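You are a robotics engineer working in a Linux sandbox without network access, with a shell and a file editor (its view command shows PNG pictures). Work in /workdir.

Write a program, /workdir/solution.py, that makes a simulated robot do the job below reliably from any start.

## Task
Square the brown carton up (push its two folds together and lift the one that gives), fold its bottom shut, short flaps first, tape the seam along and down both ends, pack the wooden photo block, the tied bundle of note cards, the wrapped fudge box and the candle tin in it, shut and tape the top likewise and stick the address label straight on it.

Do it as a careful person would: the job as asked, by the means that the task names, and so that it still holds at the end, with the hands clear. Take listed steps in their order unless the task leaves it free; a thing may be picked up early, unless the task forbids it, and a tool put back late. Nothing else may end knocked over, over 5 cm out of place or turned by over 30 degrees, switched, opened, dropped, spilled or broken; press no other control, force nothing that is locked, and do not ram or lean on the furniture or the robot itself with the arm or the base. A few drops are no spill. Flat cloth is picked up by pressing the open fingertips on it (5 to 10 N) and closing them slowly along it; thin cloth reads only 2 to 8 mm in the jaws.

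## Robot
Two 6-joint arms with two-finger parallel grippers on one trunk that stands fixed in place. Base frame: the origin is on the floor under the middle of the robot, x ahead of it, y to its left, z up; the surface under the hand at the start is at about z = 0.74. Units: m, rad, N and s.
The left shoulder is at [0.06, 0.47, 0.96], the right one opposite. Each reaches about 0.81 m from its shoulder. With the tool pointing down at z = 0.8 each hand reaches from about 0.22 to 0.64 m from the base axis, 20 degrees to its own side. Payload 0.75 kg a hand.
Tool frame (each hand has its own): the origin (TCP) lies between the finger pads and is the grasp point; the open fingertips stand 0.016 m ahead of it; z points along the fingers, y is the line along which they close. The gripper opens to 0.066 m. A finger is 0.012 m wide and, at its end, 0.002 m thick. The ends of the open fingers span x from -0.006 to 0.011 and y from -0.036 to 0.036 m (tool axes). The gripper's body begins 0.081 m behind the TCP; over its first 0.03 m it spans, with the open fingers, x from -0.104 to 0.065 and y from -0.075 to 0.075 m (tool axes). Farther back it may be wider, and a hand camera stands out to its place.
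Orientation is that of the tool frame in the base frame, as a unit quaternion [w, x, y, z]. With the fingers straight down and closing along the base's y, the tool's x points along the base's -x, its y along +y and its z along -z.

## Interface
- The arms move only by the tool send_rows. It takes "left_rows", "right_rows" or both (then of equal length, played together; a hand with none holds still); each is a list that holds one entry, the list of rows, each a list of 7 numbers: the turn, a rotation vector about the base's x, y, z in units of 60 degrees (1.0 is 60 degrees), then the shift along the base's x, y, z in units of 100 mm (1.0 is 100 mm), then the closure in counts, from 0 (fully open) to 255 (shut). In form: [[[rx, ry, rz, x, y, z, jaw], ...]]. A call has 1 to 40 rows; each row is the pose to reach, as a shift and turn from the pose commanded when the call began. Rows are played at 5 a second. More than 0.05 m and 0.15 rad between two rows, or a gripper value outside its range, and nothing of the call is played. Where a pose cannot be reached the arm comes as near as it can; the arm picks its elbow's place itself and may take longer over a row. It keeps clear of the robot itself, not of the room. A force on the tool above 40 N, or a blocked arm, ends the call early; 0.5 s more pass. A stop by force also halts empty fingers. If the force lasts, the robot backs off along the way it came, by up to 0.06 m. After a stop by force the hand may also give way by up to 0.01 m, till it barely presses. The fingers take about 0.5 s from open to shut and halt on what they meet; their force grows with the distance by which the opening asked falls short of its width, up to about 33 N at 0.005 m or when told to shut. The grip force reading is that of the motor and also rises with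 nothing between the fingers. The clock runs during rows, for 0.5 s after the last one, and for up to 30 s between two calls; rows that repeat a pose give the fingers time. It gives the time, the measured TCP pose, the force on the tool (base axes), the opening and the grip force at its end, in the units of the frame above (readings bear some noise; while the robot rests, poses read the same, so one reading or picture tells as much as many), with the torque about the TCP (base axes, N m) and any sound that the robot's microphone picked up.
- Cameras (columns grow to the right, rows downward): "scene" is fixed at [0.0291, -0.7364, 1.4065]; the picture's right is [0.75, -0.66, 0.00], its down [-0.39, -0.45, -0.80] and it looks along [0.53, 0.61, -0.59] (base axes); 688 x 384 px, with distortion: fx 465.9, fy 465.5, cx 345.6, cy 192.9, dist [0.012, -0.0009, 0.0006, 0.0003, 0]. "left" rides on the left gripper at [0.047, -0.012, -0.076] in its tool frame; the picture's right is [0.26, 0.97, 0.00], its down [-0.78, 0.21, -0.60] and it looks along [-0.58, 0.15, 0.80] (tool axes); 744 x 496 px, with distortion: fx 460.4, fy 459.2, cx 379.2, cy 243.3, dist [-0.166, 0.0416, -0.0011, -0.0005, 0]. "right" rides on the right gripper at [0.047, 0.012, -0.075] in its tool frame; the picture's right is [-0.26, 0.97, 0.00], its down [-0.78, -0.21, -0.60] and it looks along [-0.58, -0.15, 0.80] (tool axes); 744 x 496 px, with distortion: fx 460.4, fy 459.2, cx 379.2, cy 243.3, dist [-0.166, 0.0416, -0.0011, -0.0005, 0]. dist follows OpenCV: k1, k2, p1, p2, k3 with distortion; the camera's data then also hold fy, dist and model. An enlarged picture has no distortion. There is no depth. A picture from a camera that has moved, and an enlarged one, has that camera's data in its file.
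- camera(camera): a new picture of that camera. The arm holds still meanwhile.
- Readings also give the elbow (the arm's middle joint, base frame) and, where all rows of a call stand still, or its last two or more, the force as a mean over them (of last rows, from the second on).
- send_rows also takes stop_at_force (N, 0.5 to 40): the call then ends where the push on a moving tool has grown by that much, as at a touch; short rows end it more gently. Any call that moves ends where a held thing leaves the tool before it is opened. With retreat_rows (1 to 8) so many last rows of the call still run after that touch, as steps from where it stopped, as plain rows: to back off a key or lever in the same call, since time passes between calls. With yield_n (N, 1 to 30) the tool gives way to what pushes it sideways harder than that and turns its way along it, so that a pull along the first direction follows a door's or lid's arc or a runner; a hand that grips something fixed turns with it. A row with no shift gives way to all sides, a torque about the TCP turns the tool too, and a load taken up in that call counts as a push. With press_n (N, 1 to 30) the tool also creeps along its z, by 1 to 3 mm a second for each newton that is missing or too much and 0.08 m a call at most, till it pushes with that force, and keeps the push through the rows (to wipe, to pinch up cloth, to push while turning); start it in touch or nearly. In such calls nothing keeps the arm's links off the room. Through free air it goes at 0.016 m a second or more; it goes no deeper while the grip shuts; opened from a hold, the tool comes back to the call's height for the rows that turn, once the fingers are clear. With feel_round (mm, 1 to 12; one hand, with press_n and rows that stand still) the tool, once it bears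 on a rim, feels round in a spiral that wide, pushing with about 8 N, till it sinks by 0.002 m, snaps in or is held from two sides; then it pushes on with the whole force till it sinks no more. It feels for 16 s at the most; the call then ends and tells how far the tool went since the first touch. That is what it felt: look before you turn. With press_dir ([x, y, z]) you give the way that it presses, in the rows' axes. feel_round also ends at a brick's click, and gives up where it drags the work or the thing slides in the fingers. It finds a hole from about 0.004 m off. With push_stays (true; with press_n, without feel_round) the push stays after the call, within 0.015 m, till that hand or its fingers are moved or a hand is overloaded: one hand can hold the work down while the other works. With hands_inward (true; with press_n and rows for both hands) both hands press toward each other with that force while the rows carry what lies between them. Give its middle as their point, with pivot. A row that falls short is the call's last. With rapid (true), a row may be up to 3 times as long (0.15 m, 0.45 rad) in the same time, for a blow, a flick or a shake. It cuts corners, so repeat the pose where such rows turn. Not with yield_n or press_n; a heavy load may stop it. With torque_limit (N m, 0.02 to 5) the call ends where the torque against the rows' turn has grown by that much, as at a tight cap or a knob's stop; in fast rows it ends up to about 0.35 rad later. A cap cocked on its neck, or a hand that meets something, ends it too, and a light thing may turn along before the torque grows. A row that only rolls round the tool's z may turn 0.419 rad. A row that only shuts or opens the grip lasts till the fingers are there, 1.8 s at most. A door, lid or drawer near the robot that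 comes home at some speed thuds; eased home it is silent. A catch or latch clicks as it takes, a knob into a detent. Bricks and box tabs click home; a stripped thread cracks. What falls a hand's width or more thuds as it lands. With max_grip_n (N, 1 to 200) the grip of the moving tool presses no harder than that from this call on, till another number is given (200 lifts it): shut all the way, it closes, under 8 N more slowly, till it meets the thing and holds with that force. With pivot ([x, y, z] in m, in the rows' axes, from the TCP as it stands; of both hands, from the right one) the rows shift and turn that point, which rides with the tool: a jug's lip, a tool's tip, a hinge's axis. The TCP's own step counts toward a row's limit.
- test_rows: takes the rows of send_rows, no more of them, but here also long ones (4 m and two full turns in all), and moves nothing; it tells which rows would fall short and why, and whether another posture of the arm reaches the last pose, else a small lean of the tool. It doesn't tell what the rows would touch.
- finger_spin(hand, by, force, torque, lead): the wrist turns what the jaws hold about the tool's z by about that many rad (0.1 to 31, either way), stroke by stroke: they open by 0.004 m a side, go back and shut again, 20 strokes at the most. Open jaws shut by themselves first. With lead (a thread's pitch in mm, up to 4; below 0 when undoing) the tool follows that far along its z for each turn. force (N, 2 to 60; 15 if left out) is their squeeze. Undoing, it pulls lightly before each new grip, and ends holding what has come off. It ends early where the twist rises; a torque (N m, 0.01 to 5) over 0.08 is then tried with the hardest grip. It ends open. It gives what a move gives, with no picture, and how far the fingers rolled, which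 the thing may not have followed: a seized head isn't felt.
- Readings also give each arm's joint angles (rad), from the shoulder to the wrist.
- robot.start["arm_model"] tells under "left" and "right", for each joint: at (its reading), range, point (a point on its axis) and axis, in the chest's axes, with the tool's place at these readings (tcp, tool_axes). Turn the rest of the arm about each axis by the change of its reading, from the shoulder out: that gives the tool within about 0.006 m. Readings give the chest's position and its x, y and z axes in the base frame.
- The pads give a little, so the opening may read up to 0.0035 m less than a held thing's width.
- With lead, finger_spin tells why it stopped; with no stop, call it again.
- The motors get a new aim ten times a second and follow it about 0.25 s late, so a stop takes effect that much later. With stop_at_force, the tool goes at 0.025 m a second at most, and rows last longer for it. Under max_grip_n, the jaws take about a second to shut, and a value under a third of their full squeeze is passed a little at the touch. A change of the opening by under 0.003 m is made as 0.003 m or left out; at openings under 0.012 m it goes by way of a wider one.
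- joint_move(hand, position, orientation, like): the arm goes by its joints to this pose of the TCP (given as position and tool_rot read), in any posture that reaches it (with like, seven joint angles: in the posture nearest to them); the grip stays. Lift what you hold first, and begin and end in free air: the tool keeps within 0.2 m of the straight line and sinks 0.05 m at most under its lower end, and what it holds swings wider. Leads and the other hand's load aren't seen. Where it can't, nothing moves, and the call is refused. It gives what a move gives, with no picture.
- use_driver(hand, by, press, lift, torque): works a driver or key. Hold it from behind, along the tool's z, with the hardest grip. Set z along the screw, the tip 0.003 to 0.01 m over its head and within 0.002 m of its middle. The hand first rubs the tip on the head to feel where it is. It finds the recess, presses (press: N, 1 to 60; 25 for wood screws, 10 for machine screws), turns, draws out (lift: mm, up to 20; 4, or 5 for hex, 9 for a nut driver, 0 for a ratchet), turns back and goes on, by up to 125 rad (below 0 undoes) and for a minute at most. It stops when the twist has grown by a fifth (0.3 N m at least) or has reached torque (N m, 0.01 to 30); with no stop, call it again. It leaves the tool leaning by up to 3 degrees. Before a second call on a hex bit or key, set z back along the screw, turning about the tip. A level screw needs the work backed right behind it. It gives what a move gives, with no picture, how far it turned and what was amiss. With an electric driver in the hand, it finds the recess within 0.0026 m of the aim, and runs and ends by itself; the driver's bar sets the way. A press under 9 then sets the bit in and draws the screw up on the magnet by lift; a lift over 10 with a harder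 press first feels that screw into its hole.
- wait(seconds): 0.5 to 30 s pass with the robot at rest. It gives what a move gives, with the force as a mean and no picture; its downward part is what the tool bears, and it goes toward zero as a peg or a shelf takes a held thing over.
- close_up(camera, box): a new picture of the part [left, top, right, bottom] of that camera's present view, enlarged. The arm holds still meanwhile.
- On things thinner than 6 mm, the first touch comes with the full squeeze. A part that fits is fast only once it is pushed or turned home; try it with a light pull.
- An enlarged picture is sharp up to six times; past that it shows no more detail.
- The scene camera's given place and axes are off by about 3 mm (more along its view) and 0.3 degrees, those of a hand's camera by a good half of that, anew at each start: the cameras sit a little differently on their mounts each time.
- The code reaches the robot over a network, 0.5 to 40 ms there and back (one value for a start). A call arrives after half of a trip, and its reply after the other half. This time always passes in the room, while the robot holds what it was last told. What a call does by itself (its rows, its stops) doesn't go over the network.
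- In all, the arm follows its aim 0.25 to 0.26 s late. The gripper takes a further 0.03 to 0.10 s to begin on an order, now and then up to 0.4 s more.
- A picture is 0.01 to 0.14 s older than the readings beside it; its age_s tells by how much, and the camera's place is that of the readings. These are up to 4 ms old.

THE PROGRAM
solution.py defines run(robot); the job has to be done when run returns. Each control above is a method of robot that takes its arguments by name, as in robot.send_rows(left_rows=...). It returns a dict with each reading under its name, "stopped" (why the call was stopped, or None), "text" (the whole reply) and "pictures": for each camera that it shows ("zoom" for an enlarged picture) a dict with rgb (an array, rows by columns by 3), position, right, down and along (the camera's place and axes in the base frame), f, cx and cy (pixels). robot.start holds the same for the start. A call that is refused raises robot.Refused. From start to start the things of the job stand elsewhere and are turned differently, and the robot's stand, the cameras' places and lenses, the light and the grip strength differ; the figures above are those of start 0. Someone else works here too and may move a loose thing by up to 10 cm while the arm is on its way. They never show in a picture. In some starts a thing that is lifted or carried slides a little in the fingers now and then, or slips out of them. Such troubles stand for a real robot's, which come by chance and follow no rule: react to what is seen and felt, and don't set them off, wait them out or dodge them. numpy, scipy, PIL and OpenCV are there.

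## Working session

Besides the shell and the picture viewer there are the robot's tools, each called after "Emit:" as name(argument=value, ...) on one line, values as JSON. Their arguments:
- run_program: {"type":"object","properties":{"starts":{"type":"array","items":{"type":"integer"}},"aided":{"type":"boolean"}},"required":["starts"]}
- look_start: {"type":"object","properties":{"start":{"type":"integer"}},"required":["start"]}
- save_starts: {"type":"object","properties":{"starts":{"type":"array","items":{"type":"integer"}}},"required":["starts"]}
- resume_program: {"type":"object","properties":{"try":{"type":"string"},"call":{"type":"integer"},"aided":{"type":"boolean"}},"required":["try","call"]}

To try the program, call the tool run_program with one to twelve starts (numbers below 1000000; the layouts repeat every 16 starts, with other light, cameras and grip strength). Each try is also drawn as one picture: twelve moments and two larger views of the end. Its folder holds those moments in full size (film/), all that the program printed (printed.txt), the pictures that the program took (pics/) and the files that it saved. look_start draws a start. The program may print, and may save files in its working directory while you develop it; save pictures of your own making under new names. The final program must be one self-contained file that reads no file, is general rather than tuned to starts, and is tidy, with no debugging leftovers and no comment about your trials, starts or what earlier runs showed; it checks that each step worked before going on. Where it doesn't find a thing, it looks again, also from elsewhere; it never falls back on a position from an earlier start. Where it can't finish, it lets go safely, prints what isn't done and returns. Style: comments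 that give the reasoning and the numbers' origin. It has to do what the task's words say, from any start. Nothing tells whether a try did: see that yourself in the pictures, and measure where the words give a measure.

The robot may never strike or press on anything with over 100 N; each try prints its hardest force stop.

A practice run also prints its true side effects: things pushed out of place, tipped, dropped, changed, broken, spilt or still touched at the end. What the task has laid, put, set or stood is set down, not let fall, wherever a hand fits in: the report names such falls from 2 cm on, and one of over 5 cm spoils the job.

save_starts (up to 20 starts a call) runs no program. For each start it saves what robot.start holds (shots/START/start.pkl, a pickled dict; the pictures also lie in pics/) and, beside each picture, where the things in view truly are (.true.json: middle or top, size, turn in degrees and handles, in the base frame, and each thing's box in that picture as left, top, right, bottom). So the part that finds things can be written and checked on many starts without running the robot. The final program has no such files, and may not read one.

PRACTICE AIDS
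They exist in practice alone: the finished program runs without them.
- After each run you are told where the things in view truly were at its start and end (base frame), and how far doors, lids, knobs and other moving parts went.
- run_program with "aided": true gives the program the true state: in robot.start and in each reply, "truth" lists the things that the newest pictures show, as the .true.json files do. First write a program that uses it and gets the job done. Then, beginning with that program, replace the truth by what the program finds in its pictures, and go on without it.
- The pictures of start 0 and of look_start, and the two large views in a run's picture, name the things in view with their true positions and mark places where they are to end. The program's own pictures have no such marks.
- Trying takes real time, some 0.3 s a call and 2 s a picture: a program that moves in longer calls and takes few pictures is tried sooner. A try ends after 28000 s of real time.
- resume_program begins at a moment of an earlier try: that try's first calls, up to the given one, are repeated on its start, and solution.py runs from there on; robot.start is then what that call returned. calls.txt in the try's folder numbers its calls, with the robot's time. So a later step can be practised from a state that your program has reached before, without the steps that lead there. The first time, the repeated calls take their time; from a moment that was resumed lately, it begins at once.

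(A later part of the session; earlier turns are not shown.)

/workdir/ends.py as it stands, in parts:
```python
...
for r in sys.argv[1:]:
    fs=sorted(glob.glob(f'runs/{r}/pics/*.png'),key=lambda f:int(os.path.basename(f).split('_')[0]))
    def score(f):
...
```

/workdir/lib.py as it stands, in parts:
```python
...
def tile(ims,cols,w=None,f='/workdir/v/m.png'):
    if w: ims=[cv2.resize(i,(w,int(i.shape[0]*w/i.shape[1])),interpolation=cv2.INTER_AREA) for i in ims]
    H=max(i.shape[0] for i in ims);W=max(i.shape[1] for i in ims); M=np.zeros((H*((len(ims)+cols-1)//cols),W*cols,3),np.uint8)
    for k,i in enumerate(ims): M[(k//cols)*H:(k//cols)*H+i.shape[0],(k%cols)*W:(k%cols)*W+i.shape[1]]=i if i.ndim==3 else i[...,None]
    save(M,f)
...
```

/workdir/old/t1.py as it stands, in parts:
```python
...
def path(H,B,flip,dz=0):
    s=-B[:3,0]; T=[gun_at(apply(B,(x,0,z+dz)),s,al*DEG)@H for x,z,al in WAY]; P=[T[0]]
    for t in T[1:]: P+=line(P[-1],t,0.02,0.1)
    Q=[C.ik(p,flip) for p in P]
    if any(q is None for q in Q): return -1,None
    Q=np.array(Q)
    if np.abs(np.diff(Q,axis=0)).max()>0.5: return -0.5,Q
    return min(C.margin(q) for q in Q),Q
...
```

View /workdir/v/m.png

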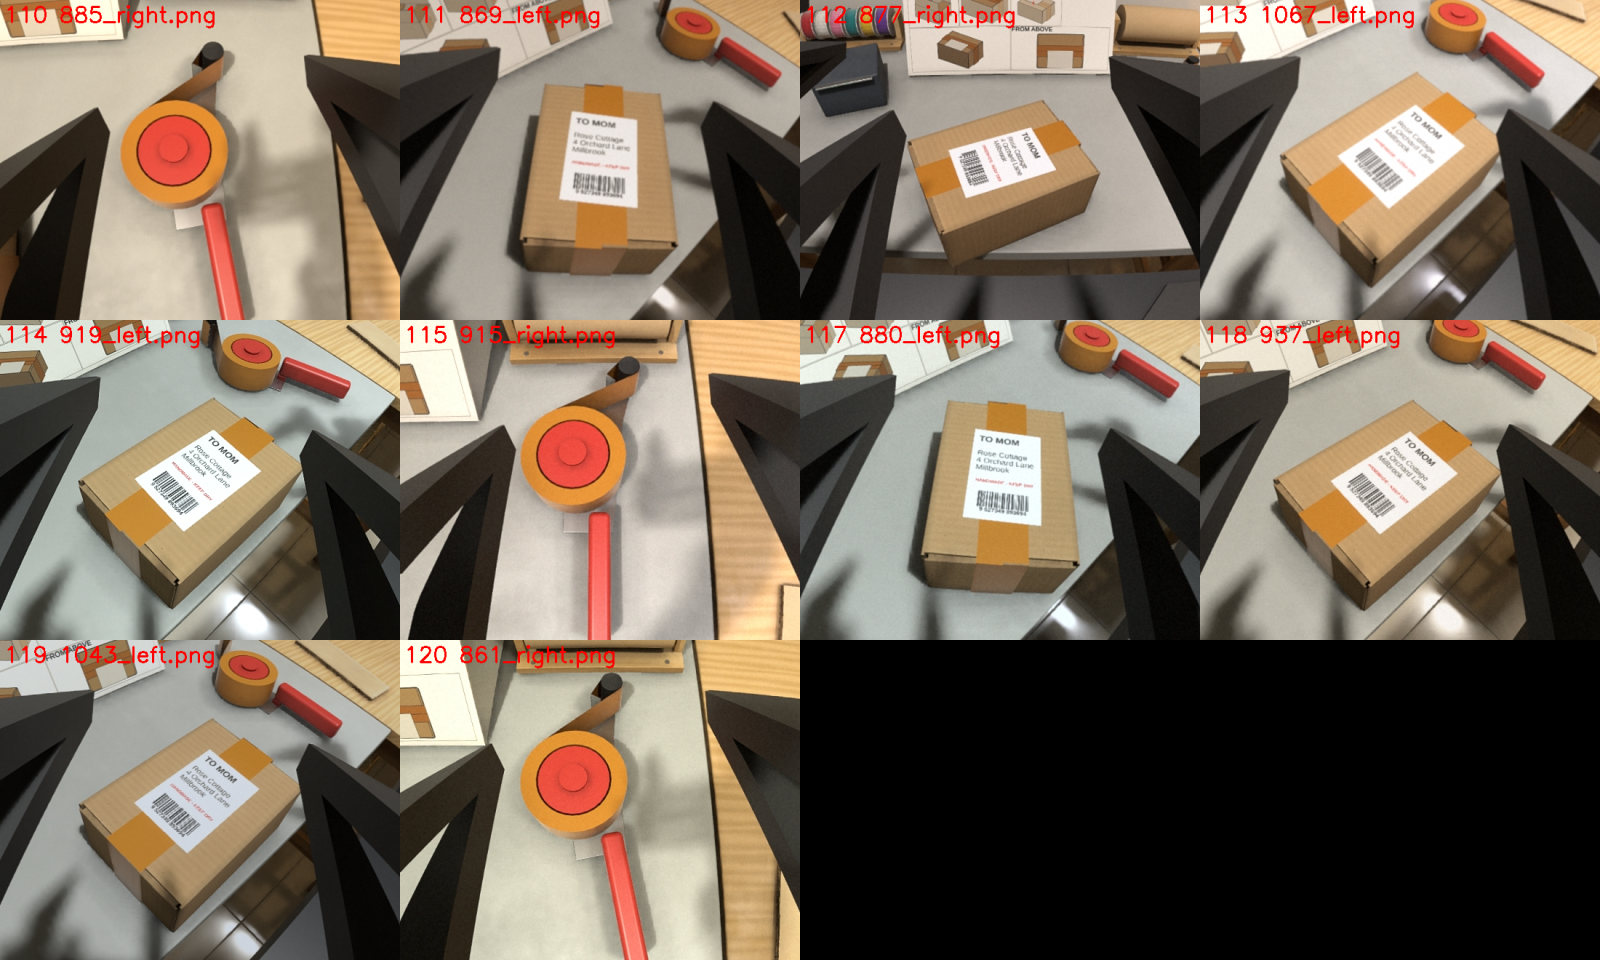

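Emit:
run_program(starts=[122,123,124,125,126,127,128,129,130,131])

```text
start 122: the program ran to its end; ended at 324 s after 165 calls; force stops 0; side effects: none; picture: runs/107_start122/film.png
truly, at the start (base frame, m): brown carton middle [0.454, -0.179, 0.742], turned -71.0 degrees; wooden photo block middle [0.366, 0.084, 0.752], turned -50.0 degrees; brown carton inside top [0.414, -0.192, 0.813], turned -71.0 degrees; tied bundle of note cards middle [0.479, 0.007, 0.75], turned 180.0 degrees; wrapped fudge box middle [0.521, 0.182, 0.757], turned -101.0 degrees; candle tin middle [0.409, 0.186, 0.757], turned -26.0 degrees; address label middle [0.589, 0.02, 0.815], turned -68.0 degrees; brown carton left bottom flap middle [0.369, -0.176, 0.748], turned to 0.0 degrees (shut 90.0, open 0.0); brown carton front bottom flap middle [0.375, -0.205, 0.742], turned to 0.0 degrees (shut 90.0, open 0.0); brown carton left wall middle [0.445, -0.15, 0.748], turned to 2.0 degrees (shut 90.0, open 0.0); brown carton back bottom flap middle [0.419, -0.338, 0.751], turned to 0.0 degrees (shut 90.0, open 0.0); brown carton left top flap middle [0.52, -0.125, 0.748], turned to 0.0 degrees (shut 90.0, open 0.0); brown carton back wall middle [0.499, -0.311, 0.751], turned to 178.0 degrees (shut 90.0, open 0.0); brown carton front top flap middle [0.534, -0.152, 0.742], turned to 0.0 degrees (shut 90.0, open 0.0); brown carton right bottom flap middle [0.433, -0.365, 0.744], turned to -0.0 degrees (shut 90.0, open 0.0); brown carton right wall middle [0.508, -0.34, 0.744], turned to 2.0 degrees (shut 90.0, open 0.0)
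truly, at the end (base frame, m): brown carton middle [0.454, -0.179, 0.742], turned -71.0 degrees; wooden photo block middle [0.491, 0.107, 0.752], turned 45.0 degrees; brown carton inside top [0.414, -0.192, 0.813], turned -71.0 degrees; tied bundle of note cards middle [0.477, 0.008, 0.75], turned -180.0 degrees; wrapped fudge box middle [0.521, 0.182, 0.757], turned -101.0 degrees; candle tin middle [0.456, 0.217, 0.757], turned 18.0 degrees; address label middle [0.589, 0.02, 0.815], turned -68.0 degrees; red tape gun middle [0.486, -0.576, 0.769], turned 9.0 degrees; brown carton right bottom flap middle [0.433, -0.365, 0.744], turned to -0.0 degrees (shut 90.0, open 0.0); brown carton back bottom flap middle [0.419, -0.338, 0.751], turned to 0.0 degrees (shut 90.0, open 0.0)
truly, parts that move: brown carton left bottom flap turns from 90 (shut) to 0 (open) degrees: 0 at the start, 0 to 0 on the way, 0 at the end; brown carton front bottom flap turns from 90 (shut) to 0 (open) degrees: 0 at the start, 0 to 0 on the way, 0 at the end; brown carton left wall turns from 90 (shut) to 0 (open) degrees: 2 at the start, 2 to 2 on the way, 2 at the end; brown carton back bottom flap turns from 90 (shut) to 0 (open) degrees: 0 at the start, 0 to 0 on the way, 0 at the end; brown carton left top flap turns from 90 (shut) to 0 (open) degrees: 0 at the start, 0 to 0 on the way, 0 at the end; brown carton back wall turns from 90 (shut) to 0 (open) degrees: 178 at the start, 178 to 178 on the way, 178 at the end; brown carton front top flap turns from 90 (shut) to 0 (open) degrees: 0 at the start, 0 to 0 on the way, 0 at the end; brown carton right bottom flap turns from 90 (shut) to 0 (open) degrees: -0 at the start, -0 to -0 on the way, -0 at the end
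Trying again, as the fingers miss the note cards.
Trying again, as the fingers miss the note cards.
Trying again, as the fingers miss the note cards.
Stopped, as the fingers miss the note cards. Not done: squaring the carton, folding its bottom shut, taping the bottom, packing, shutting the top, taping the top, sticking the label on, tidying up.

start 123: the program ran to its end; ended at 2018 s after 840 calls; force stops 0; side effects: none; picture: runs/107_start123/film.png
truly, at the start (base frame, m): brown carton middle [0.48, -0.063, 0.742], turned -69.0 degrees; wooden photo block middle [0.357, 0.183, 0.752], turned -88.0 degrees; brown carton inside top [0.441, -0.078, 0.813], turned -69.0 degrees; tied bundle of note cards middle [0.498, 0.123, 0.75], turned -100.0 degrees; wrapped fudge box middle [0.344, 0.267, 0.757], turned 54.0 degrees; candle tin middle [0.491, 0.306, 0.757], turned -110.0 degrees; address label middle [0.602, 0.214, 0.815], turned -98.0 degrees; brown carton left bottom flap middle [0.395, -0.064, 0.748], turned to 0.0 degrees (shut 90.0, open 0.0); brown carton front bottom flap middle [0.402, -0.093, 0.742], turned to 0.0 degrees (shut 90.0, open 0.0); brown carton left wall middle [0.469, -0.035, 0.748], turned to 2.0 degrees (shut 90.0, open 0.0); brown carton back bottom flap middle [0.452, -0.224, 0.751], turned to 0.0 degrees (shut 90.0, open 0.0); brown carton left top flap middle [0.544, -0.007, 0.748], turned to 0.0 degrees (shut 90.0, open 0.0); label feeder middle [0.628, 0.211, 0.777], turned -98.0 degrees; brown carton front top flap middle [0.559, -0.033, 0.742], turned to 0.0 degrees (shut 90.0, open 0.0); brown carton back wall middle [0.53, -0.194, 0.751], turned to 178.0 degrees (shut 90.0, open 0.0);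 brown carton back top flap middle [0.608, -0.164, 0.751], turned to 0.0 degrees (shut 90.0, open 0.0)
truly, at the end (base frame, m): brown carton middle [0.428, 0.017, 0.79], turned -46.0 degrees; address label middle [0.376, -0.031, 0.84], turned -138.0 degrees; red tape gun middle [0.485, -0.391, 0.769], turned 16.0 degrees; brown carton left top flap middle [0.331, 0.014, 0.834], turned to 90.0 degrees (shut 90.0, open 0.0); brown carton left wall middle [0.306, 0.039, 0.79], turned to 89.1 degrees (shut 90.0, open 0.0)
truly, parts that move: brown carton left bottom flap turns from 90 (shut) to 0 (open) degrees: 0 at the start, 0 to 148.5 on the way, 89.7 at the end; brown carton front bottom flap turns from 90 (shut) to 0 (open) degrees: 0 at the start, 0 to 90.3 on the way, 90 at the end; brown carton left wall turns from 90 (shut) to 0 (open) degrees: 2 at the start, 2 to 130.3 on the way, 89.1 at the end; brown carton back bottom flap turns from 90 (shut) to 0 (open) degrees: 0 at the start, 0 to 90.3 on the way, 90 at the end; brown carton left top flap turns from 90 (shut) to 0 (open) degrees: 0 at the start, 0 to 148.6 on the way, 90 at the end; brown carton front top flap turns from 90 (shut) to 0 (open) degrees: 0 at the start, -107.3 to 90.3 on the way, 90.3 at the end; brown carton back wall turns from 90 (shut) to 0 (open) degrees: 178 at the start, 49.7 to 178 on the way, 90.9 at the end; brown carton back top flap turns from 90 (shut) to 0 (open) degrees: 0 at the start, -103.1 to 90.4 on the way, 90.2 at the end
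Trying again, as the flat carton keeps moving.
Trying again, as a move ended early: stopped in row 22 (right hand): the held thing left the tool; the commanded pose is now the measured one.

start 124: the program ran to its end; ended at 2041 s after 857 calls; force stops 0; side effects: none; picture: runs/107_start124/film.png
truly, at the start (base frame, m): brown carton middle [0.434, -0.226, 0.742], turned -107.0 degrees; wooden photo block middle [0.323, 0.01, 0.752], turned -93.0 degrees; brown carton inside top [0.394, -0.214, 0.813], turned -107.0 degrees; tied bundle of note cards middle [0.292, -0.101, 0.75], turned 173.0 degrees; wrapped fudge box middle [0.458, -0.004, 0.757], turned -145.0 degrees; candle tin middle [0.374, 0.105, 0.757], turned -63.0 degrees; address label middle [0.592, 0.036, 0.815], turned -67.0 degrees; brown carton back wall middle [0.394, -0.36, 0.751], turned to 178.0 degrees (shut 90.0, open 0.0); brown carton back top flap middle [0.474, -0.384, 0.751], turned to 0.0 degrees (shut 90.0, open 0.0); brown carton back bottom flap middle [0.314, -0.336, 0.751], turned to 0.0 degrees (shut 90.0, open 0.0); brown carton front top flap middle [0.514, -0.25, 0.742], turned to 0.0 degrees (shut 90.0, open 0.0); brown carton left wall middle [0.443, -0.197, 0.748], turned to 2.0 degrees (shut 90.0, open 0.0); brown carton left top flap middle [0.519, -0.22, 0.748], turned to 0.0 degrees (shut 90.0, open 0.0); brown carton front bottom flap middle [0.354, -0.202, 0.742], turned to 0.0 degrees (shut 90.0, open 0.0); red tape gun middle [0.495, -0.603, 0.769], turned 5.0 degrees; brown carton left bottom flap middle [0.366, -0.174, 0.748], turned to 0.0 degrees (shut 90.0, open 0.0)
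truly, at the end (base frame, m): brown carton middle [0.384, -0.173, 0.79], turned -50.0 degrees; address label middle [0.33, -0.217, 0.84], turned -142.0 degrees; red tape gun middle [0.508, -0.611, 0.769], turned 4.0 degrees; brown carton right top flap middle [0.372, -0.271, 0.834], turned to 90.0 degrees (shut 90.0, open 0.0); brown carton back top flap middle [0.303, -0.244, 0.838], turned to 90.2 degrees (shut 90.0, open 0.0); brown carton right wall middle [0.395, -0.298, 0.79], turned to 88.6 degrees (shut 90.0, open 0.0); brown carton back wall middle [0.276, -0.267, 0.79], turned to 91.4 degrees (shut 90.0, open 0.0)
truly, parts that move: brown carton back wall turns from 90 (shut) to 0 (open) degrees: 178 at the start, 47.3 to 178 on the way, 91.4 at the end; brown carton back top flap turns from 90 (shut) to 0 (open) degrees: 0 at the start, -104.1 to 90.3 on the way, 90.2 at the end; brown carton back bottom flap turns from 90 (shut) to 0 (open) degrees: 0 at the start, 0 to 90.3 on the way, 90 at the end; brown carton front top flap turns from 90 (shut) to 0 (open) degrees: 0 at the start, -107.9 to 90.4 on the way, 90.3 at the end; brown carton left wall turns from 90 (shut) to 0 (open) degrees: 2 at the start, 2 to 132.7 on the way, 88.6 at the end; brown carton left top flap turns from 90 (shut) to 0 (open) degrees: 0 at the start, 0 to 148.1 on the way, 90 at the end; brown carton front bottom flap turns from 90 (shut) to 0 (open) degrees: 0 at the start, 0 to 90.3 on the way, 90 at the end; brown carton left bottom flap turns from 90 (shut) to 0 (open) degrees: 0 at the start, 0 to 148.4 on the way, 89.7 at the end

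start 125: the program ran to its end; ended at 2096 s after 854 calls; force stops 0; side effects: none; picture: runs/107_start125/film.png
truly, at the start (base frame, m): brown carton middle [0.378, -0.13, 0.742], turned -62.0 degrees; wooden photo block middle [0.374, 0.085, 0.752], turned -7.0 degrees; brown carton inside top [0.341, -0.15, 0.813], turned -62.0 degrees; tied bundle of note cards middle [0.479, 0.071, 0.75], turned 118.0 degrees; wrapped fudge box middle [0.353, 0.208, 0.757], turned 23.0 degrees; candle tin middle [0.479, 0.173, 0.757], turned 14.0 degrees; address label middle [0.578, 0.067, 0.815], turned -92.0 degrees; brown carton back wall middle [0.443, -0.254, 0.751], turned to 178.0 degrees (shut 90.0, open 0.0); brown carton back bottom flap middle [0.369, -0.293, 0.751], turned to 0.0 degrees (shut 90.0, open 0.0); brown carton front bottom flap middle [0.304, -0.17, 0.742], turned to 0.0 degrees (shut 90.0, open 0.0); brown carton back top flap middle [0.517, -0.215, 0.751], turned to 0.0 degrees (shut 90.0, open 0.0); brown carton left wall middle [0.364, -0.104, 0.748], turned to 2.0 degrees (shut 90.0, open 0.0); brown carton left bottom flap middle [0.293, -0.141, 0.748], turned to 0.0 degrees (shut 90.0, open 0.0); brown carton front top flap middle [0.452, -0.091, 0.742], turned to 0.0 degrees (shut 90.0, open 0.0); brown carton left top flap middle [0.435, -0.066, 0.748], turned to 0.0 degrees (shut 90.0, open 0.0); red tape gun middle [0.457, -0.492, 0.769], turned 10.0 degrees
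truly, at the end (base frame, m): brown carton middle [0.399, -0.171, 0.79], turned -86.0 degrees; address label middle [0.326, -0.173, 0.84], turned -175.0 degrees; red tape gun middle [0.477, -0.496, 0.769], turned 9.0 degrees; brown carton right wall middle [0.335, -0.279, 0.79], turned to 88.4 degrees (shut 90.0, open 0.0); brown carton right top flap middle [0.331, -0.244, 0.834], turned to 90.0 degrees (shut 90.0, open 0.0); cardboard base middle [0.377, -0.875, 0.745], turned 84.0 degrees
truly, parts that move: brown carton back wall turns from 90 (shut) to 0 (open) degrees: 178 at the start, 48.3 to 178 on the way, 91.6 at the end; brown carton back bottom flap turns from 90 (shut) to 0 (open) degrees: 0 at the start, 0 to 90.3 on the way, 90 at the end; brown carton front bottom flap turns from 90 (shut) to 0 (open) degrees: 0 at the start, 0 to 90.4 on the way, 90 at the end; brown carton back top flap turns from 90 (shut) to 0 (open) degrees: 0 at the start, -103.6 to 90.4 on the way, 90.2 at the end; brown carton left wall turns from 90 (shut) to 0 (open) degrees: 2 at the start, 2 to 131.7 on the way, 88.4 at the end; brown carton left bottom flap turns from 90 (shut) to 0 (open) degrees: 0 at the start, 0 to 148 on the way, 89.7 at the end; brown carton front top flap turns from 90 (shut) to 0 (open) degrees: 0 at the start, -104.1 to 90.3 on the way, 90.3 at the end; brown carton left top flap turns from 90 (shut) to 0 (open) degrees: 0 at the start, 0 to 148.1 on the way, 90 at the end
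Trying again, as the flat carton keeps moving.

start 126: the program ran to its end; ended at 2060 s after 836 calls; force stops 0; side effects: none; picture: runs/107_start126/film.png
truly, at the start (base frame, m): brown carton middle [0.456, -0.062, 0.742], turned -79.0 degrees; wooden photo block middle [0.321, 0.079, 0.752], turned 146.0 degrees; brown carton inside top [0.415, -0.07, 0.813], turned -79.0 degrees; tied bundle of note cards middle [0.445, 0.092, 0.75], turned -95.0 degrees; wrapped fudge box middle [0.304, 0.262, 0.757], turned 26.0 degrees; candle tin middle [0.409, 0.22, 0.757], turned -83.0 degrees; address label middle [0.572, 0.182, 0.815], turned -53.0 degrees; brown carton left bottom flap middle [0.372, -0.047, 0.748], turned to 0.0 degrees (shut 90.0, open 0.0); brown carton front bottom flap middle [0.374, -0.078, 0.742], turned to 0.0 degrees (shut 90.0, open 0.0); brown carton back bottom flap middle [0.4, -0.215, 0.751], turned to 0.0 degrees (shut 90.0, open 0.0); brown carton left wall middle [0.451, -0.033, 0.748], turned to 2.0 degrees (shut 90.0, open 0.0); brown carton right bottom flap middle [0.409, -0.244, 0.744], turned to -0.0 degrees (shut 90.0, open 0.0); brown carton back wall middle [0.482, -0.2, 0.751], turned to 178.0 degrees (shut 90.0, open 0.0); brown carton right wall middle [0.488, -0.23, 0.744], turned to 2.0 degrees (shut 90.0, open 0.0); brown carton left top flap middle [0.529, -0.018, 0.748], turned to 0.0 degrees (shut 90.0, open 0.0); brown carton front top flap middle [0.539, -0.047, 0.742], turned to 0.0 degrees (shut 90.0, open 0.0)
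truly, at the end (base frame, m): brown carton middle [0.403, -0.174, 0.79], turned -86.0 degrees; address label middle [0.326, -0.178, 0.84], turned -178.0 degrees; red tape gun middle [0.436, -0.475, 0.769], turned 9.0 degrees; brown carton right wall middle [0.338, -0.281, 0.79], turned to 89.8 degrees (shut 90.0, open 0.0); brown carton right top flap middle [0.336, -0.245, 0.834], turned to 90.0 degrees (shut 90.0, open 0.0); cardboard base middle [0.491, -0.781, 0.745], turned 58.0 degrees
truly, parts that move: brown carton left bottom flap turns from 90 (shut) to 0 (open) degrees: 0 at the start, 0 to 148.3 on the way, 89.7 at the end; brown carton front bottom flap turns from 90 (shut) to 0 (open) degrees: 0 at the start, 0 to 90.3 on the way, 90 at the end; brown carton back bottom flap turns from 90 (shut) to 0 (open) degrees: 0 at the start, 0 to 90.3 on the way, 90 at the end; brown carton left wall turns from 90 (shut) to 0 (open) degrees: 2 at the start, 2 to 131.4 on the way, 89.8 at the end; brown carton right bottom flap turns from 90 (shut) to 0 (open) degrees: -0 at the start, -0.2 to 148.6 on the way, 89.7 at the end; brown carton back wall turns from 90 (shut) to 0 (open) degrees: 178 at the start, 48.6 to 178 on the way, 90.2 at the end; brown carton right wall turns from 90 (shut) to 0 (open) degrees: 2 at the start, 2 to 131.4 on the way, 89.8 at the end; brown carton left top flap turns from 90 (shut) to 0 (open) degrees: 0 at the start, 0 to 148.7 on the way, 90 at the end

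start 127: the program ran to its end; ended at 2008 s after 827 calls; force stops 0; side effects: none; picture: runs/107_start127/film.png
truly, at the start (base frame, m): brown carton middle [0.412, -0.117, 0.742], turned -108.0 degrees; wooden photo block middle [0.334, 0.068, 0.752], turned -99.0 degrees; brown carton inside top [0.372, -0.103, 0.813], turned -108.0 degrees; tied bundle of note cards middle [0.471, 0.064, 0.75], turned -57.0 degrees; wrapped fudge box middle [0.403, 0.172, 0.757], turned 76.0 degrees; candle tin middle [0.489, 0.232, 0.757], turned 77.0 degrees; address label middle [0.593, 0.147, 0.815], turned -115.0 degrees; brown carton back wall middle [0.368, -0.249, 0.751], turned to 178.0 degrees (shut 90.0, open 0.0); brown carton left wall middle [0.421, -0.088, 0.748], turned to 2.0 degrees (shut 90.0, open 0.0); brown carton back bottom flap middle [0.288, -0.223, 0.751], turned to 0.0 degrees (shut 90.0, open 0.0); brown carton front bottom flap middle [0.332, -0.09, 0.742], turned to 0.0 degrees (shut 90.0, open 0.0); brown carton left bottom flap middle [0.345, -0.063, 0.748], turned to 0.0 degrees (shut 90.0, open 0.0); brown carton back top flap middle [0.448, -0.276, 0.751], turned to 0.0 degrees (shut 90.0, open 0.0); brown carton front top flap middle [0.491, -0.143, 0.742], turned to 0.0 degrees (shut 90.0, open 0.0); brown carton left top flap middle [0.497, -0.113, 0.748], turned to 0.0 degrees (shut 90.0, open 0.0); label feeder middle [0.616, 0.136, 0.777], turned -115.0 degrees
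truly, at the end (base frame, m): brown carton middle [0.427, -0.035, 0.79], turned -46.0 degrees; address label middle [0.372, -0.082, 0.84], turned -138.0 degrees; red tape gun middle [0.483, -0.479, 0.769], turned 2.0 degrees; cardboard base middle [0.317, -0.806, 0.745], turned 56.0 degrees
truly, parts that move: brown carton back wall turns from 90 (shut) to 0 (open) degrees: 178 at the start, 47.8 to 178 on the way, 91.5 at the end; brown carton left wall turns from 90 (shut) to 0 (open) degrees: 2 at the start, 2 to 132.2 on the way, 88.5 at the end; brown carton back bottom flap turns from 90 (shut) to 0 (open) degrees: 0 at the start, 0 to 90.3 on the way, 90 at the end; brown carton front bottom flap turns from 90 (shut) to 0 (open) degrees: 0 at the start, 0 to 90.3 on the way, 90 at the end; brown carton left bottom flap turns from 90 (shut) to 0 (open) degrees: 0 at the start, 0 to 148.3 on the way, 89.7 at the end; brown carton back top flap turns from 90 (shut) to 0 (open) degrees: 0 at the start, -106.3 to 90.4 on the way, 90.1 at the end; brown carton front top flap turns from 90 (shut) to 0 (open) degrees: 0 at the start, -105.5 to 90.3 on the way, 90.3 at the end; brown carton left top flap turns from 90 (shut) to 0 (open) degrees: 0 at the start, 0 to 148.3 on the way, 90 at the end

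start 128: the program ran to its end; ended at 1944 s after 796 calls; force stops 0; side effects: none; picture: runs/107_start128/film.png
truly, at the start (base frame, m): brown carton middle [0.433, -0.187, 0.742], turned -98.0 degrees; wooden photo block middle [0.381, 0.142, 0.752], turned -179.0 degrees; brown carton inside top [0.391, -0.181, 0.813], turned -98.0 degrees; tied bundle of note cards middle [0.4, 0.016, 0.75], turned -112.0 degrees; wrapped fudge box middle [0.485, 0.18, 0.757], turned 86.0 degrees; candle tin middle [0.301, -0.026, 0.757], turned -81.0 degrees; address label middle [0.538, 0.02, 0.815], turned -74.0 degrees; brown carton back wall middle [0.413, -0.326, 0.751], turned to 178.0 degrees (shut 90.0, open 0.0); brown carton back bottom flap middle [0.33, -0.314, 0.751], turned to 0.0 degrees (shut 90.0, open 0.0); brown carton back top flap middle [0.496, -0.338, 0.751], turned to 0.0 degrees (shut 90.0, open 0.0); brown carton right wall middle [0.408, -0.356, 0.744], turned to 2.0 degrees (shut 90.0, open 0.0); brown carton left wall middle [0.437, -0.157, 0.748], turned to 2.0 degrees (shut 90.0, open 0.0); brown carton right bottom flap middle [0.329, -0.344, 0.744], turned to -0.0 degrees (shut 90.0, open 0.0); brown carton right top flap middle [0.488, -0.367, 0.744], turned to -0.0 degrees (shut 90.0, open 0.0); brown carton front bottom flap middle [0.35, -0.175, 0.742], turned to 0.0 degrees (shut 90.0, open 0.0); brown carton front top flap middle [0.516, -0.199, 0.742], turned to 0.0 degrees (shut 90.0, open 0.0)
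truly, at the end (base frame, m): brown carton middle [0.394, -0.231, 0.79], turned -67.0 degrees; address label middle [0.326, -0.252, 0.84], turned -158.0 degrees; brown carton right top flap middle [0.355, -0.32, 0.834], turned to 90.0 degrees (shut 90.0, open 0.0); brown carton right wall middle [0.369, -0.353, 0.79], turned to 90.1 degrees (shut 90.0, open 0.0); brown carton back top flap middle [0.295, -0.273, 0.838], turned to 90.2 degrees (shut 90.0, open 0.0); red tape gun middle [0.497, -0.597, 0.769], turned -5.0 degrees; brown carton back wall middle [0.262, -0.287, 0.79], turned to 89.9 degrees (shut 90.0, open 0.0); brown carton front top flap middle [0.362, -0.245, 0.838], turned to 90.3 degrees (shut 90.0, open 0.0); brown carton left top flap middle [0.302, -0.198, 0.834], turned to 90.0 degrees (shut 90.0, open 0.0)
truly, parts that move: brown carton back wall turns from 90 (shut) to 0 (open) degrees: 178 at the start, 47.3 to 178 on the way, 89.9 at the end; brown carton back bottom flap turns from 90 (shut) to 0 (open) degrees: 0 at the start, 0 to 90.3 on the way, 90 at the end; brown carton back top flap turns from 90 (shut) to 0 (open) degrees: 0 at the start, -104.2 to 90.3 on the way, 90.2 at the end; brown carton right wall turns from 90 (shut) to 0 (open) degrees: 2 at the start, 2 to 132.7 on the way, 90.1 at the end; brown carton left wall turns from 90 (shut) to 0 (open) degrees: 2 at the start, 2 to 132.7 on the way, 90.1 at the end; brown carton right bottom flap turns from 90 (shut) to 0 (open) degrees: -0 at the start, -0 to 148.8 on the way, 89.7 at the end; brown carton right top flap turns from 90 (shut) to 0 (open) degrees: -0 at the start, -2.2 to 148.4 on the way, 90 at the end; brown carton front bottom flap turns from 90 (shut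) to 0 (open) degrees: 0 at the start, 0 to 90.3 on the way, 90 at the end

start 129: the program ran to its end; ended at 2154 s after 887 calls; force stops 0; side effects: none; picture: runs/107_start129/film.png
truly, at the start (base frame, m): brown carton middle [0.437, -0.074, 0.742], turned -117.0 degrees; wooden photo block middle [0.345, 0.162, 0.752], turned 94.0 degrees; brown carton inside top [0.4, -0.054, 0.813], turned -117.0 degrees; tied bundle of note cards middle [0.431, 0.298, 0.75], turned 155.0 degrees; wrapped fudge box middle [0.306, 0.262, 0.757], turned 103.0 degrees; candle tin middle [0.455, 0.133, 0.757], turned -135.0 degrees; address label middle [0.566, 0.226, 0.815], turned -75.0 degrees; brown carton back bottom flap middle [0.299, -0.16, 0.751], turned to 0.0 degrees (shut 90.0, open 0.0); brown carton front bottom flap middle [0.362, -0.036, 0.742], turned to 0.0 degrees (shut 90.0, open 0.0); brown carton left bottom flap middle [0.379, -0.011, 0.748], turned to 0.0 degrees (shut 90.0, open 0.0); brown carton right bottom flap middle [0.289, -0.189, 0.744], turned to -0.0 degrees (shut 90.0, open 0.0); brown carton back wall middle [0.374, -0.198, 0.751], turned to 178.0 degrees (shut 90.0, open 0.0); brown carton left wall middle [0.451, -0.047, 0.748], turned to 2.0 degrees (shut 90.0, open 0.0); brown carton back top flap middle [0.449, -0.236, 0.751], turned to 0.0 degrees (shut 90.0, open 0.0); brown carton front top flap middle [0.512, -0.111, 0.742], turned to 0.0 degrees (shut 90.0, open 0.0); brown carton left top flap middle [0.522, -0.083, 0.748], turned to 0.0 degrees (shut 90.0, open 0.0)
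truly, at the end (base frame, m): brown carton middle [0.399, -0.086, 0.79], turned -85.0 degrees; address label middle [0.324, -0.094, 0.84], turned -176.0 degrees; red tape gun middle [0.453, -0.405, 0.769], turned -6.0 degrees; cardboard base middle [0.483, -0.749, 0.745], turned 121.0 degrees
truly, parts that move: brown carton back bottom flap turns from 90 (shut) to 0 (open) degrees: 0 at the start, 0 to 90.4 on the way, 90 at the end; brown carton front bottom flap turns from 90 (shut) to 0 (open) degrees: 0 at the start, 0 to 90.3 on the way, 90 at the end; brown carton left bottom flap turns from 90 (shut) to 0 (open) degrees: 0 at the start, 0 to 147.9 on the way, 89.7 at the end; brown carton right bottom flap turns from 90 (shut) to 0 (open) degrees: -0 at the start, -0.5 to 147.9 on the way, 89.7 at the end; brown carton back wall turns from 90 (shut) to 0 (open) degrees: 178 at the start, 49.8 to 178 on the way, 91.4 at the end; brown carton left wall turns from 90 (shut) to 0 (open) degrees: 2 at the start, 2 to 130.2 on the way, 88.6 at the end; brown carton back top flap turns from 90 (shut) to 0 (open) degrees: 0 at the start, -106.6 to 90.4 on the way, 90.2 at the end; brown carton front top flap turns from 90 (shut) to 0 (open) degrees: 0 at the start, -107.5 to 90.4 on the way, 90.3 at the end
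Trying again, as a move ended early: stopped in row 3 (left hand): the held thing left the tool; the commanded pose is now the measured one.

start 130: the program ran to its end; ended at 2441 s after 1001 calls; force stops 0; side effects: none; picture: runs/107_start130/film.png
truly, at the start (base frame, m): brown carton middle [0.482, -0.1, 0.742], turned -77.0 degrees; wooden photo block middle [0.345, 0.038, 0.752], turned -90.0 degrees; brown carton inside top [0.441, -0.109, 0.813], turned -77.0 degrees; tied bundle of note cards middle [0.474, 0.099, 0.75], turned -127.0 degrees; wrapped fudge box middle [0.369, 0.159, 0.757], turned -38.0 degrees; candle tin middle [0.493, 0.222, 0.757], turned 71.0 degrees; address label middle [0.643, 0.127, 0.815], turned -69.0 degrees; brown carton left bottom flap middle [0.397, -0.089, 0.748], turned to 0.0 degrees (shut 90.0, open 0.0); brown carton front bottom flap middle [0.4, -0.119, 0.742], turned to 0.0 degrees (shut 90.0, open 0.0); brown carton back bottom flap middle [0.432, -0.255, 0.751], turned to 0.0 degrees (shut 90.0, open 0.0); brown carton left wall middle [0.475, -0.07, 0.748], turned to 2.0 degrees (shut 90.0, open 0.0); label feeder middle [0.667, 0.136, 0.777], turned -69.0 degrees; brown carton right bottom flap middle [0.443, -0.283, 0.744], turned to -0.0 degrees (shut 90.0, open 0.0); brown carton back wall middle [0.514, -0.236, 0.751], turned to 178.0 degrees (shut 90.0, open 0.0); brown carton left top flap middle [0.553, -0.052, 0.748], turned to 0.0 degrees (shut 90.0, open 0.0); brown carton right wall middle [0.521, -0.265, 0.744], turned to 2.0 degrees (shut 90.0, open 0.0)
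truly, at the end (base frame, m): brown carton middle [0.452, -0.177, 0.79], turned -92.0 degrees; address label middle [0.376, -0.175, 0.84], turned 176.0 degrees; red tape gun middle [0.519, -0.481, 0.769], turned 22.0 degrees; brown carton right wall middle [0.377, -0.279, 0.79], turned to 88.5 degrees (shut 90.0, open 0.0); brown carton right top flap middle [0.378, -0.243, 0.834], turned to 90.0 degrees (shut 90.0, open 0.0); cardboard base middle [0.379, -0.861, 0.745], turned 80.0 degrees
truly, parts that move: brown carton left bottom flap turns from 90 (shut) to 0 (open) degrees: 0 at the start, 0 to 148.6 on the way, 89.7 at the end; brown carton front bottom flap turns from 90 (shut) to 0 (open) degrees: 0 at the start, 0 to 90.4 on the way, 90 at the end; brown carton back bottom flap turns from 90 (shut) to 0 (open) degrees: 0 at the start, 0 to 90.3 on the way, 90 at the end; brown carton left wall turns from 90 (shut) to 0 (open) degrees: 2 at the start, 2 to 131 on the way, 88.5 at the end; brown carton right bottom flap turns from 90 (shut) to 0 (open) degrees: -0 at the start, -0.4 to 147.8 on the way, 89.7 at the end; brown carton back wall turns from 90 (shut) to 0 (open) degrees: 178 at the start, 48.9 to 178 on the way, 91.5 at the end; brown carton left top flap turns from 90 (shut) to 0 (open) degrees: 0 at the start, 0 to 148.2 on the way, 90 at the end; brown carton right wall turns from 90 (shut) to 0 (open) degrees: 2 at the start, 2 to 131.1 on the way, 88.5 at the end
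Trying again, as the fingers miss the fudge box.
Trying again, as a move ended early: stopped in row 24 (right hand): the held thing left the tool; the commanded pose is now the measured one.
Trying again, as a move ended early: stopped in row 3 (left hand): the held thing left the tool; the commanded pose is now the measured one.
Trying again, as the tape isn't on the far end.

start 131: the program ran to its end; ended at 922 s after 351 calls; force stops 0; side effects: none; picture: runs/107_start131/film.png
truly, at the start (base frame, m): brown carton middle [0.33, -0.244, 0.742], turned -85.0 degrees; wooden photo block middle [0.36, -0.028, 0.752], turned -15.0 degrees; brown carton inside top [0.288, -0.248, 0.813], turned -85.0 degrees; tied bundle of note cards middle [0.475, -0.039, 0.75], turned -48.0 degrees; wrapped fudge box middle [0.324, 0.067, 0.757], turned 96.0 degrees; candle tin middle [0.424, 0.082, 0.757], turned 16.0 degrees; address label middle [0.578, -0.054, 0.815], turned -99.0 degrees; brown carton back wall middle [0.342, -0.384, 0.751], turned to 178.0 degrees (shut 90.0, open 0.0); brown carton back top flap middle [0.425, -0.377, 0.751], turned to 0.0 degrees (shut 90.0, open 0.0); brown carton front top flap middle [0.413, -0.237, 0.742], turned to 0.0 degrees (shut 90.0, open 0.0); brown carton left top flap middle [0.407, -0.208, 0.748], turned to 0.0 degrees (shut 90.0, open 0.0); brown carton left wall middle [0.327, -0.214, 0.748], turned to 2.0 degrees (shut 90.0, open 0.0); brown carton right wall middle [0.344, -0.414, 0.744], turned to 2.0 degrees (shut 90.0, open 0.0); brown carton back bottom flap middle [0.258, -0.391, 0.751], turned to 0.0 degrees (shut 90.0, open 0.0); brown carton left bottom flap middle [0.248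, -0.221, 0.748], turned to 0.0 degrees (shut 90.0, open 0.0); brown carton front bottom flap middle [0.246, -0.251, 0.742], turned to 0.0 degrees (shut 90.0, open 0.0)
truly, at the end (base frame, m): brown carton middle [0.309, -0.185, 0.859], turned -72.0 degrees; wooden photo block middle [0.539, 0.108, 0.752], turned 90.0 degrees; brown carton inside top [0.377, -0.163, 0.901], turned -72.0 degrees; tied bundle of note cards middle [0.475, -0.039, 0.75], turned -48.0 degrees; wrapped fudge box middle [0.293, 0.109, 0.757], turned 180.0 degrees; candle tin middle [0.462, 0.108, 0.757], turned 107.0 degrees; address label middle [0.578, -0.054, 0.815], turned -99.0 degrees; brown carton right wall middle [0.409, -0.261, 0.859], turned to 88.9 degrees (shut 90.0, open 0.0); brown carton right bottom flap middle [0.398, -0.227, 0.903], turned to 89.9 degrees (shut 90.0, open 0.0); red tape gun middle [0.518, -0.706, 0.769], turned 0.0 degrees; brown carton front bottom flap middle [0.343, -0.174, 0.907], turned to 90.3 degrees (shut 90.0, open 0.0); brown carton right top flap middle [0.408, -0.261, 0.779], turned to -0.0 degrees (shut 90.0, open 0.0)
truly, parts that move: brown carton back wall turns from 90 (shut) to 0 (open) degrees: 178 at the start, 47.8 to 178 on the way, 91.1 at the end; brown carton back top flap turns from 90 (shut) to 0 (open) degrees: 0 at the start, -3.2 to 2.8 on the way, 0.3 at the end; brown carton front top flap turns from 90 (shut) to 0 (open) degrees: 0 at the start, -2.1 to 0.7 on the way, 0 at the end; brown carton left top flap turns from 90 (shut) to 0 (open) degrees: 0 at the start, 0 to 0 on the way, 0 at the end; brown carton left wall turns from 90 (shut) to 0 (open) degrees: 2 at the start, 2 to 132.2 on the way, 88.9 at the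 end; brown carton right wall turns from 90 (shut) to 0 (open) degrees: 2 at the start, 2 to 132.2 on the way, 88.9 at the end; brown carton back bottom flap turns from 90 (shut) to 0 (open) degrees: 0 at the start, 0 to 90.3 on the way, 90.3 at the end; brown carton left bottom flap turns from 90 (shut) to 0 (open) degrees: 0 at the start, 0 to 148.6 on the way, 89.9 at the end
Stopped, as there is no room or reach for moving the box. Not done: packing, shutting the top, taping the top, sticking the label on, tidying up.
```

```bash
cd /workdir; export OMP_NUM_THREADS=1; sed -n '/^def plan_stage/,$p' src/i_carry.py; sed -n '/^def caging\|^def cage/,$p' src/j_carton.py | head -190; python3 - <<'EOF'
from lib import *
ims=[]
for r,k in (('107_start122',6),('107_start131',6)):
    fs=sorted(glob.glob(f'runs/{r}/pics/*.png'),key=lambda f:int(os.path.basename(f).split('_')[0]))
    ims+=[cv2.putText(np.array(Image.open(f).convert('RGB')),r[-3:]+' '+os.path.basename(f),(5,30),0,1.0,(255,0,0),2) for f in fs[-k:]]
tile(ims,3,500)
EOF
```

```text
def plan_stage(bench, thing, place, holds):
    """The same, but for only a part of the way if no one hold stays within reach for all of it."""
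    for share in (1, 0.7, 0.5, 0.25):
        with contextlib.suppress(NoRoom):
            return plan_shove(bench, thing, place_of(blend(thing.T, on_table(*place), share)), holds)
    raise NoRoom(f"there is no room or reach for moving the {thing.name}")


def shove(bench, thing, hands, stations):
    """The hands have hold of the thing; take it through the stations. Their pushes turn with it."""
    way = [F for a, b in zip([thing.T] + stations, stations) for F in line(a, b, 0.012, 0.06)]
    bench.play({hand.arm: [F @ hand.T for F in way] for hand in hands},
               pushes={hand.arm: [(F @ inv(thing.T))[:3, :3] @ hand.arm.push for F in way] for hand in hands})
    bench.settle(*(hand.arm for hand in hands), within=0.004, tries=1)
    thing.place = place_of(way[-1])


def is_at(thing, place, slack=1.0):
    distance, angle = gap(thing.T, on_table(*place))
    return distance < 0.012 * slack and angle < 5 * DEG * slack
def caging_merit(bench, box):
    return max(Sweep(hand._replace(T=box.T @ hand.T) for hand in hands).merit(bench.fixtures())
               for _, hands in corner_holds(bench, box))


# Turning over: the hands' height, the roll about the line between them, and their tilt, which keeps the brackets
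# and then the cameras off the table. The box's corners swing 0.127 m from that line.
TURNING = [(0.105, 0, 8), (0.145, 0, 5), (0.145, 90, 0), (0.145, 180, -5), (0.08, 180, -8), (0.064, 180, -8)]


def turning_hands(place, height, roll, tilt):
    """Both hands with the fingertips end-on against the end walls."""
    M = on_table(*place, height) @ pose(R=rot_x(roll * DEG))
    c, s = math.cos(tilt * DEG), math.sin(tilt * DEG)
    return [M @ at_tip(side * (LONG + CARD / 2) * X, aim(-vec(side * c, 0, s), side * Y)) for side in (-1, 1)]


def turning_sweep(bench, place):
    B, hands = on_table(*place), []
    for stage in TURNING + [(0.145, 45, 3), (0.145, 135, -3)]:
        for arm, side, T in zip(bench.arms, (-1, 1), turning_hands(place, *stage)):
            hands += [Hand(arm, shifted(T, off * side * B[:3, 0]), OPEN) for off in (0, 0.02)]
    return Sweep(hands, [block(-LONG, LONG, -WIDE - 0.015, WIDE + 0.015, 0, 0.06).moved(B),
                         block(-LONG, LONG, -0.127, 0.127, 0.06, 0.23).moved(B)])


def turn_over(bench):
    """Take the box between both hands by its end walls, roll it half a turn and set it on its taped bottom."""
    bench.see_wares()
    bench.attempt(slide_box, bench.spots["turn"])
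    box = bench.box
    make_room(bench, turning_sweep(bench, box.place))
    # One hand shut and one open make three points, which all bear however the hands are skewed.
    holds = [inv(box.T) @ T for T in turning_hands(box.place, *TURNING[0])]
    clamp(bench, list(map(Hand, bench.arms, holds, (SHUT, OPEN))), X, 11)
    for a, b in zip(TURNING, TURNING[1:]):
        stages = np.linspace(a, b, 15 if a[1] != b[1] else 7)[1:]
        bench.play(dict(zip(bench.arms, zip(*(turning_hands(box.place, *stage) for stage in stages)))))
    bench.box = Box(box.place, RIM_UPRIGHT)
    unclamp(bench)
    bench.see_box(loose=range(4))
```

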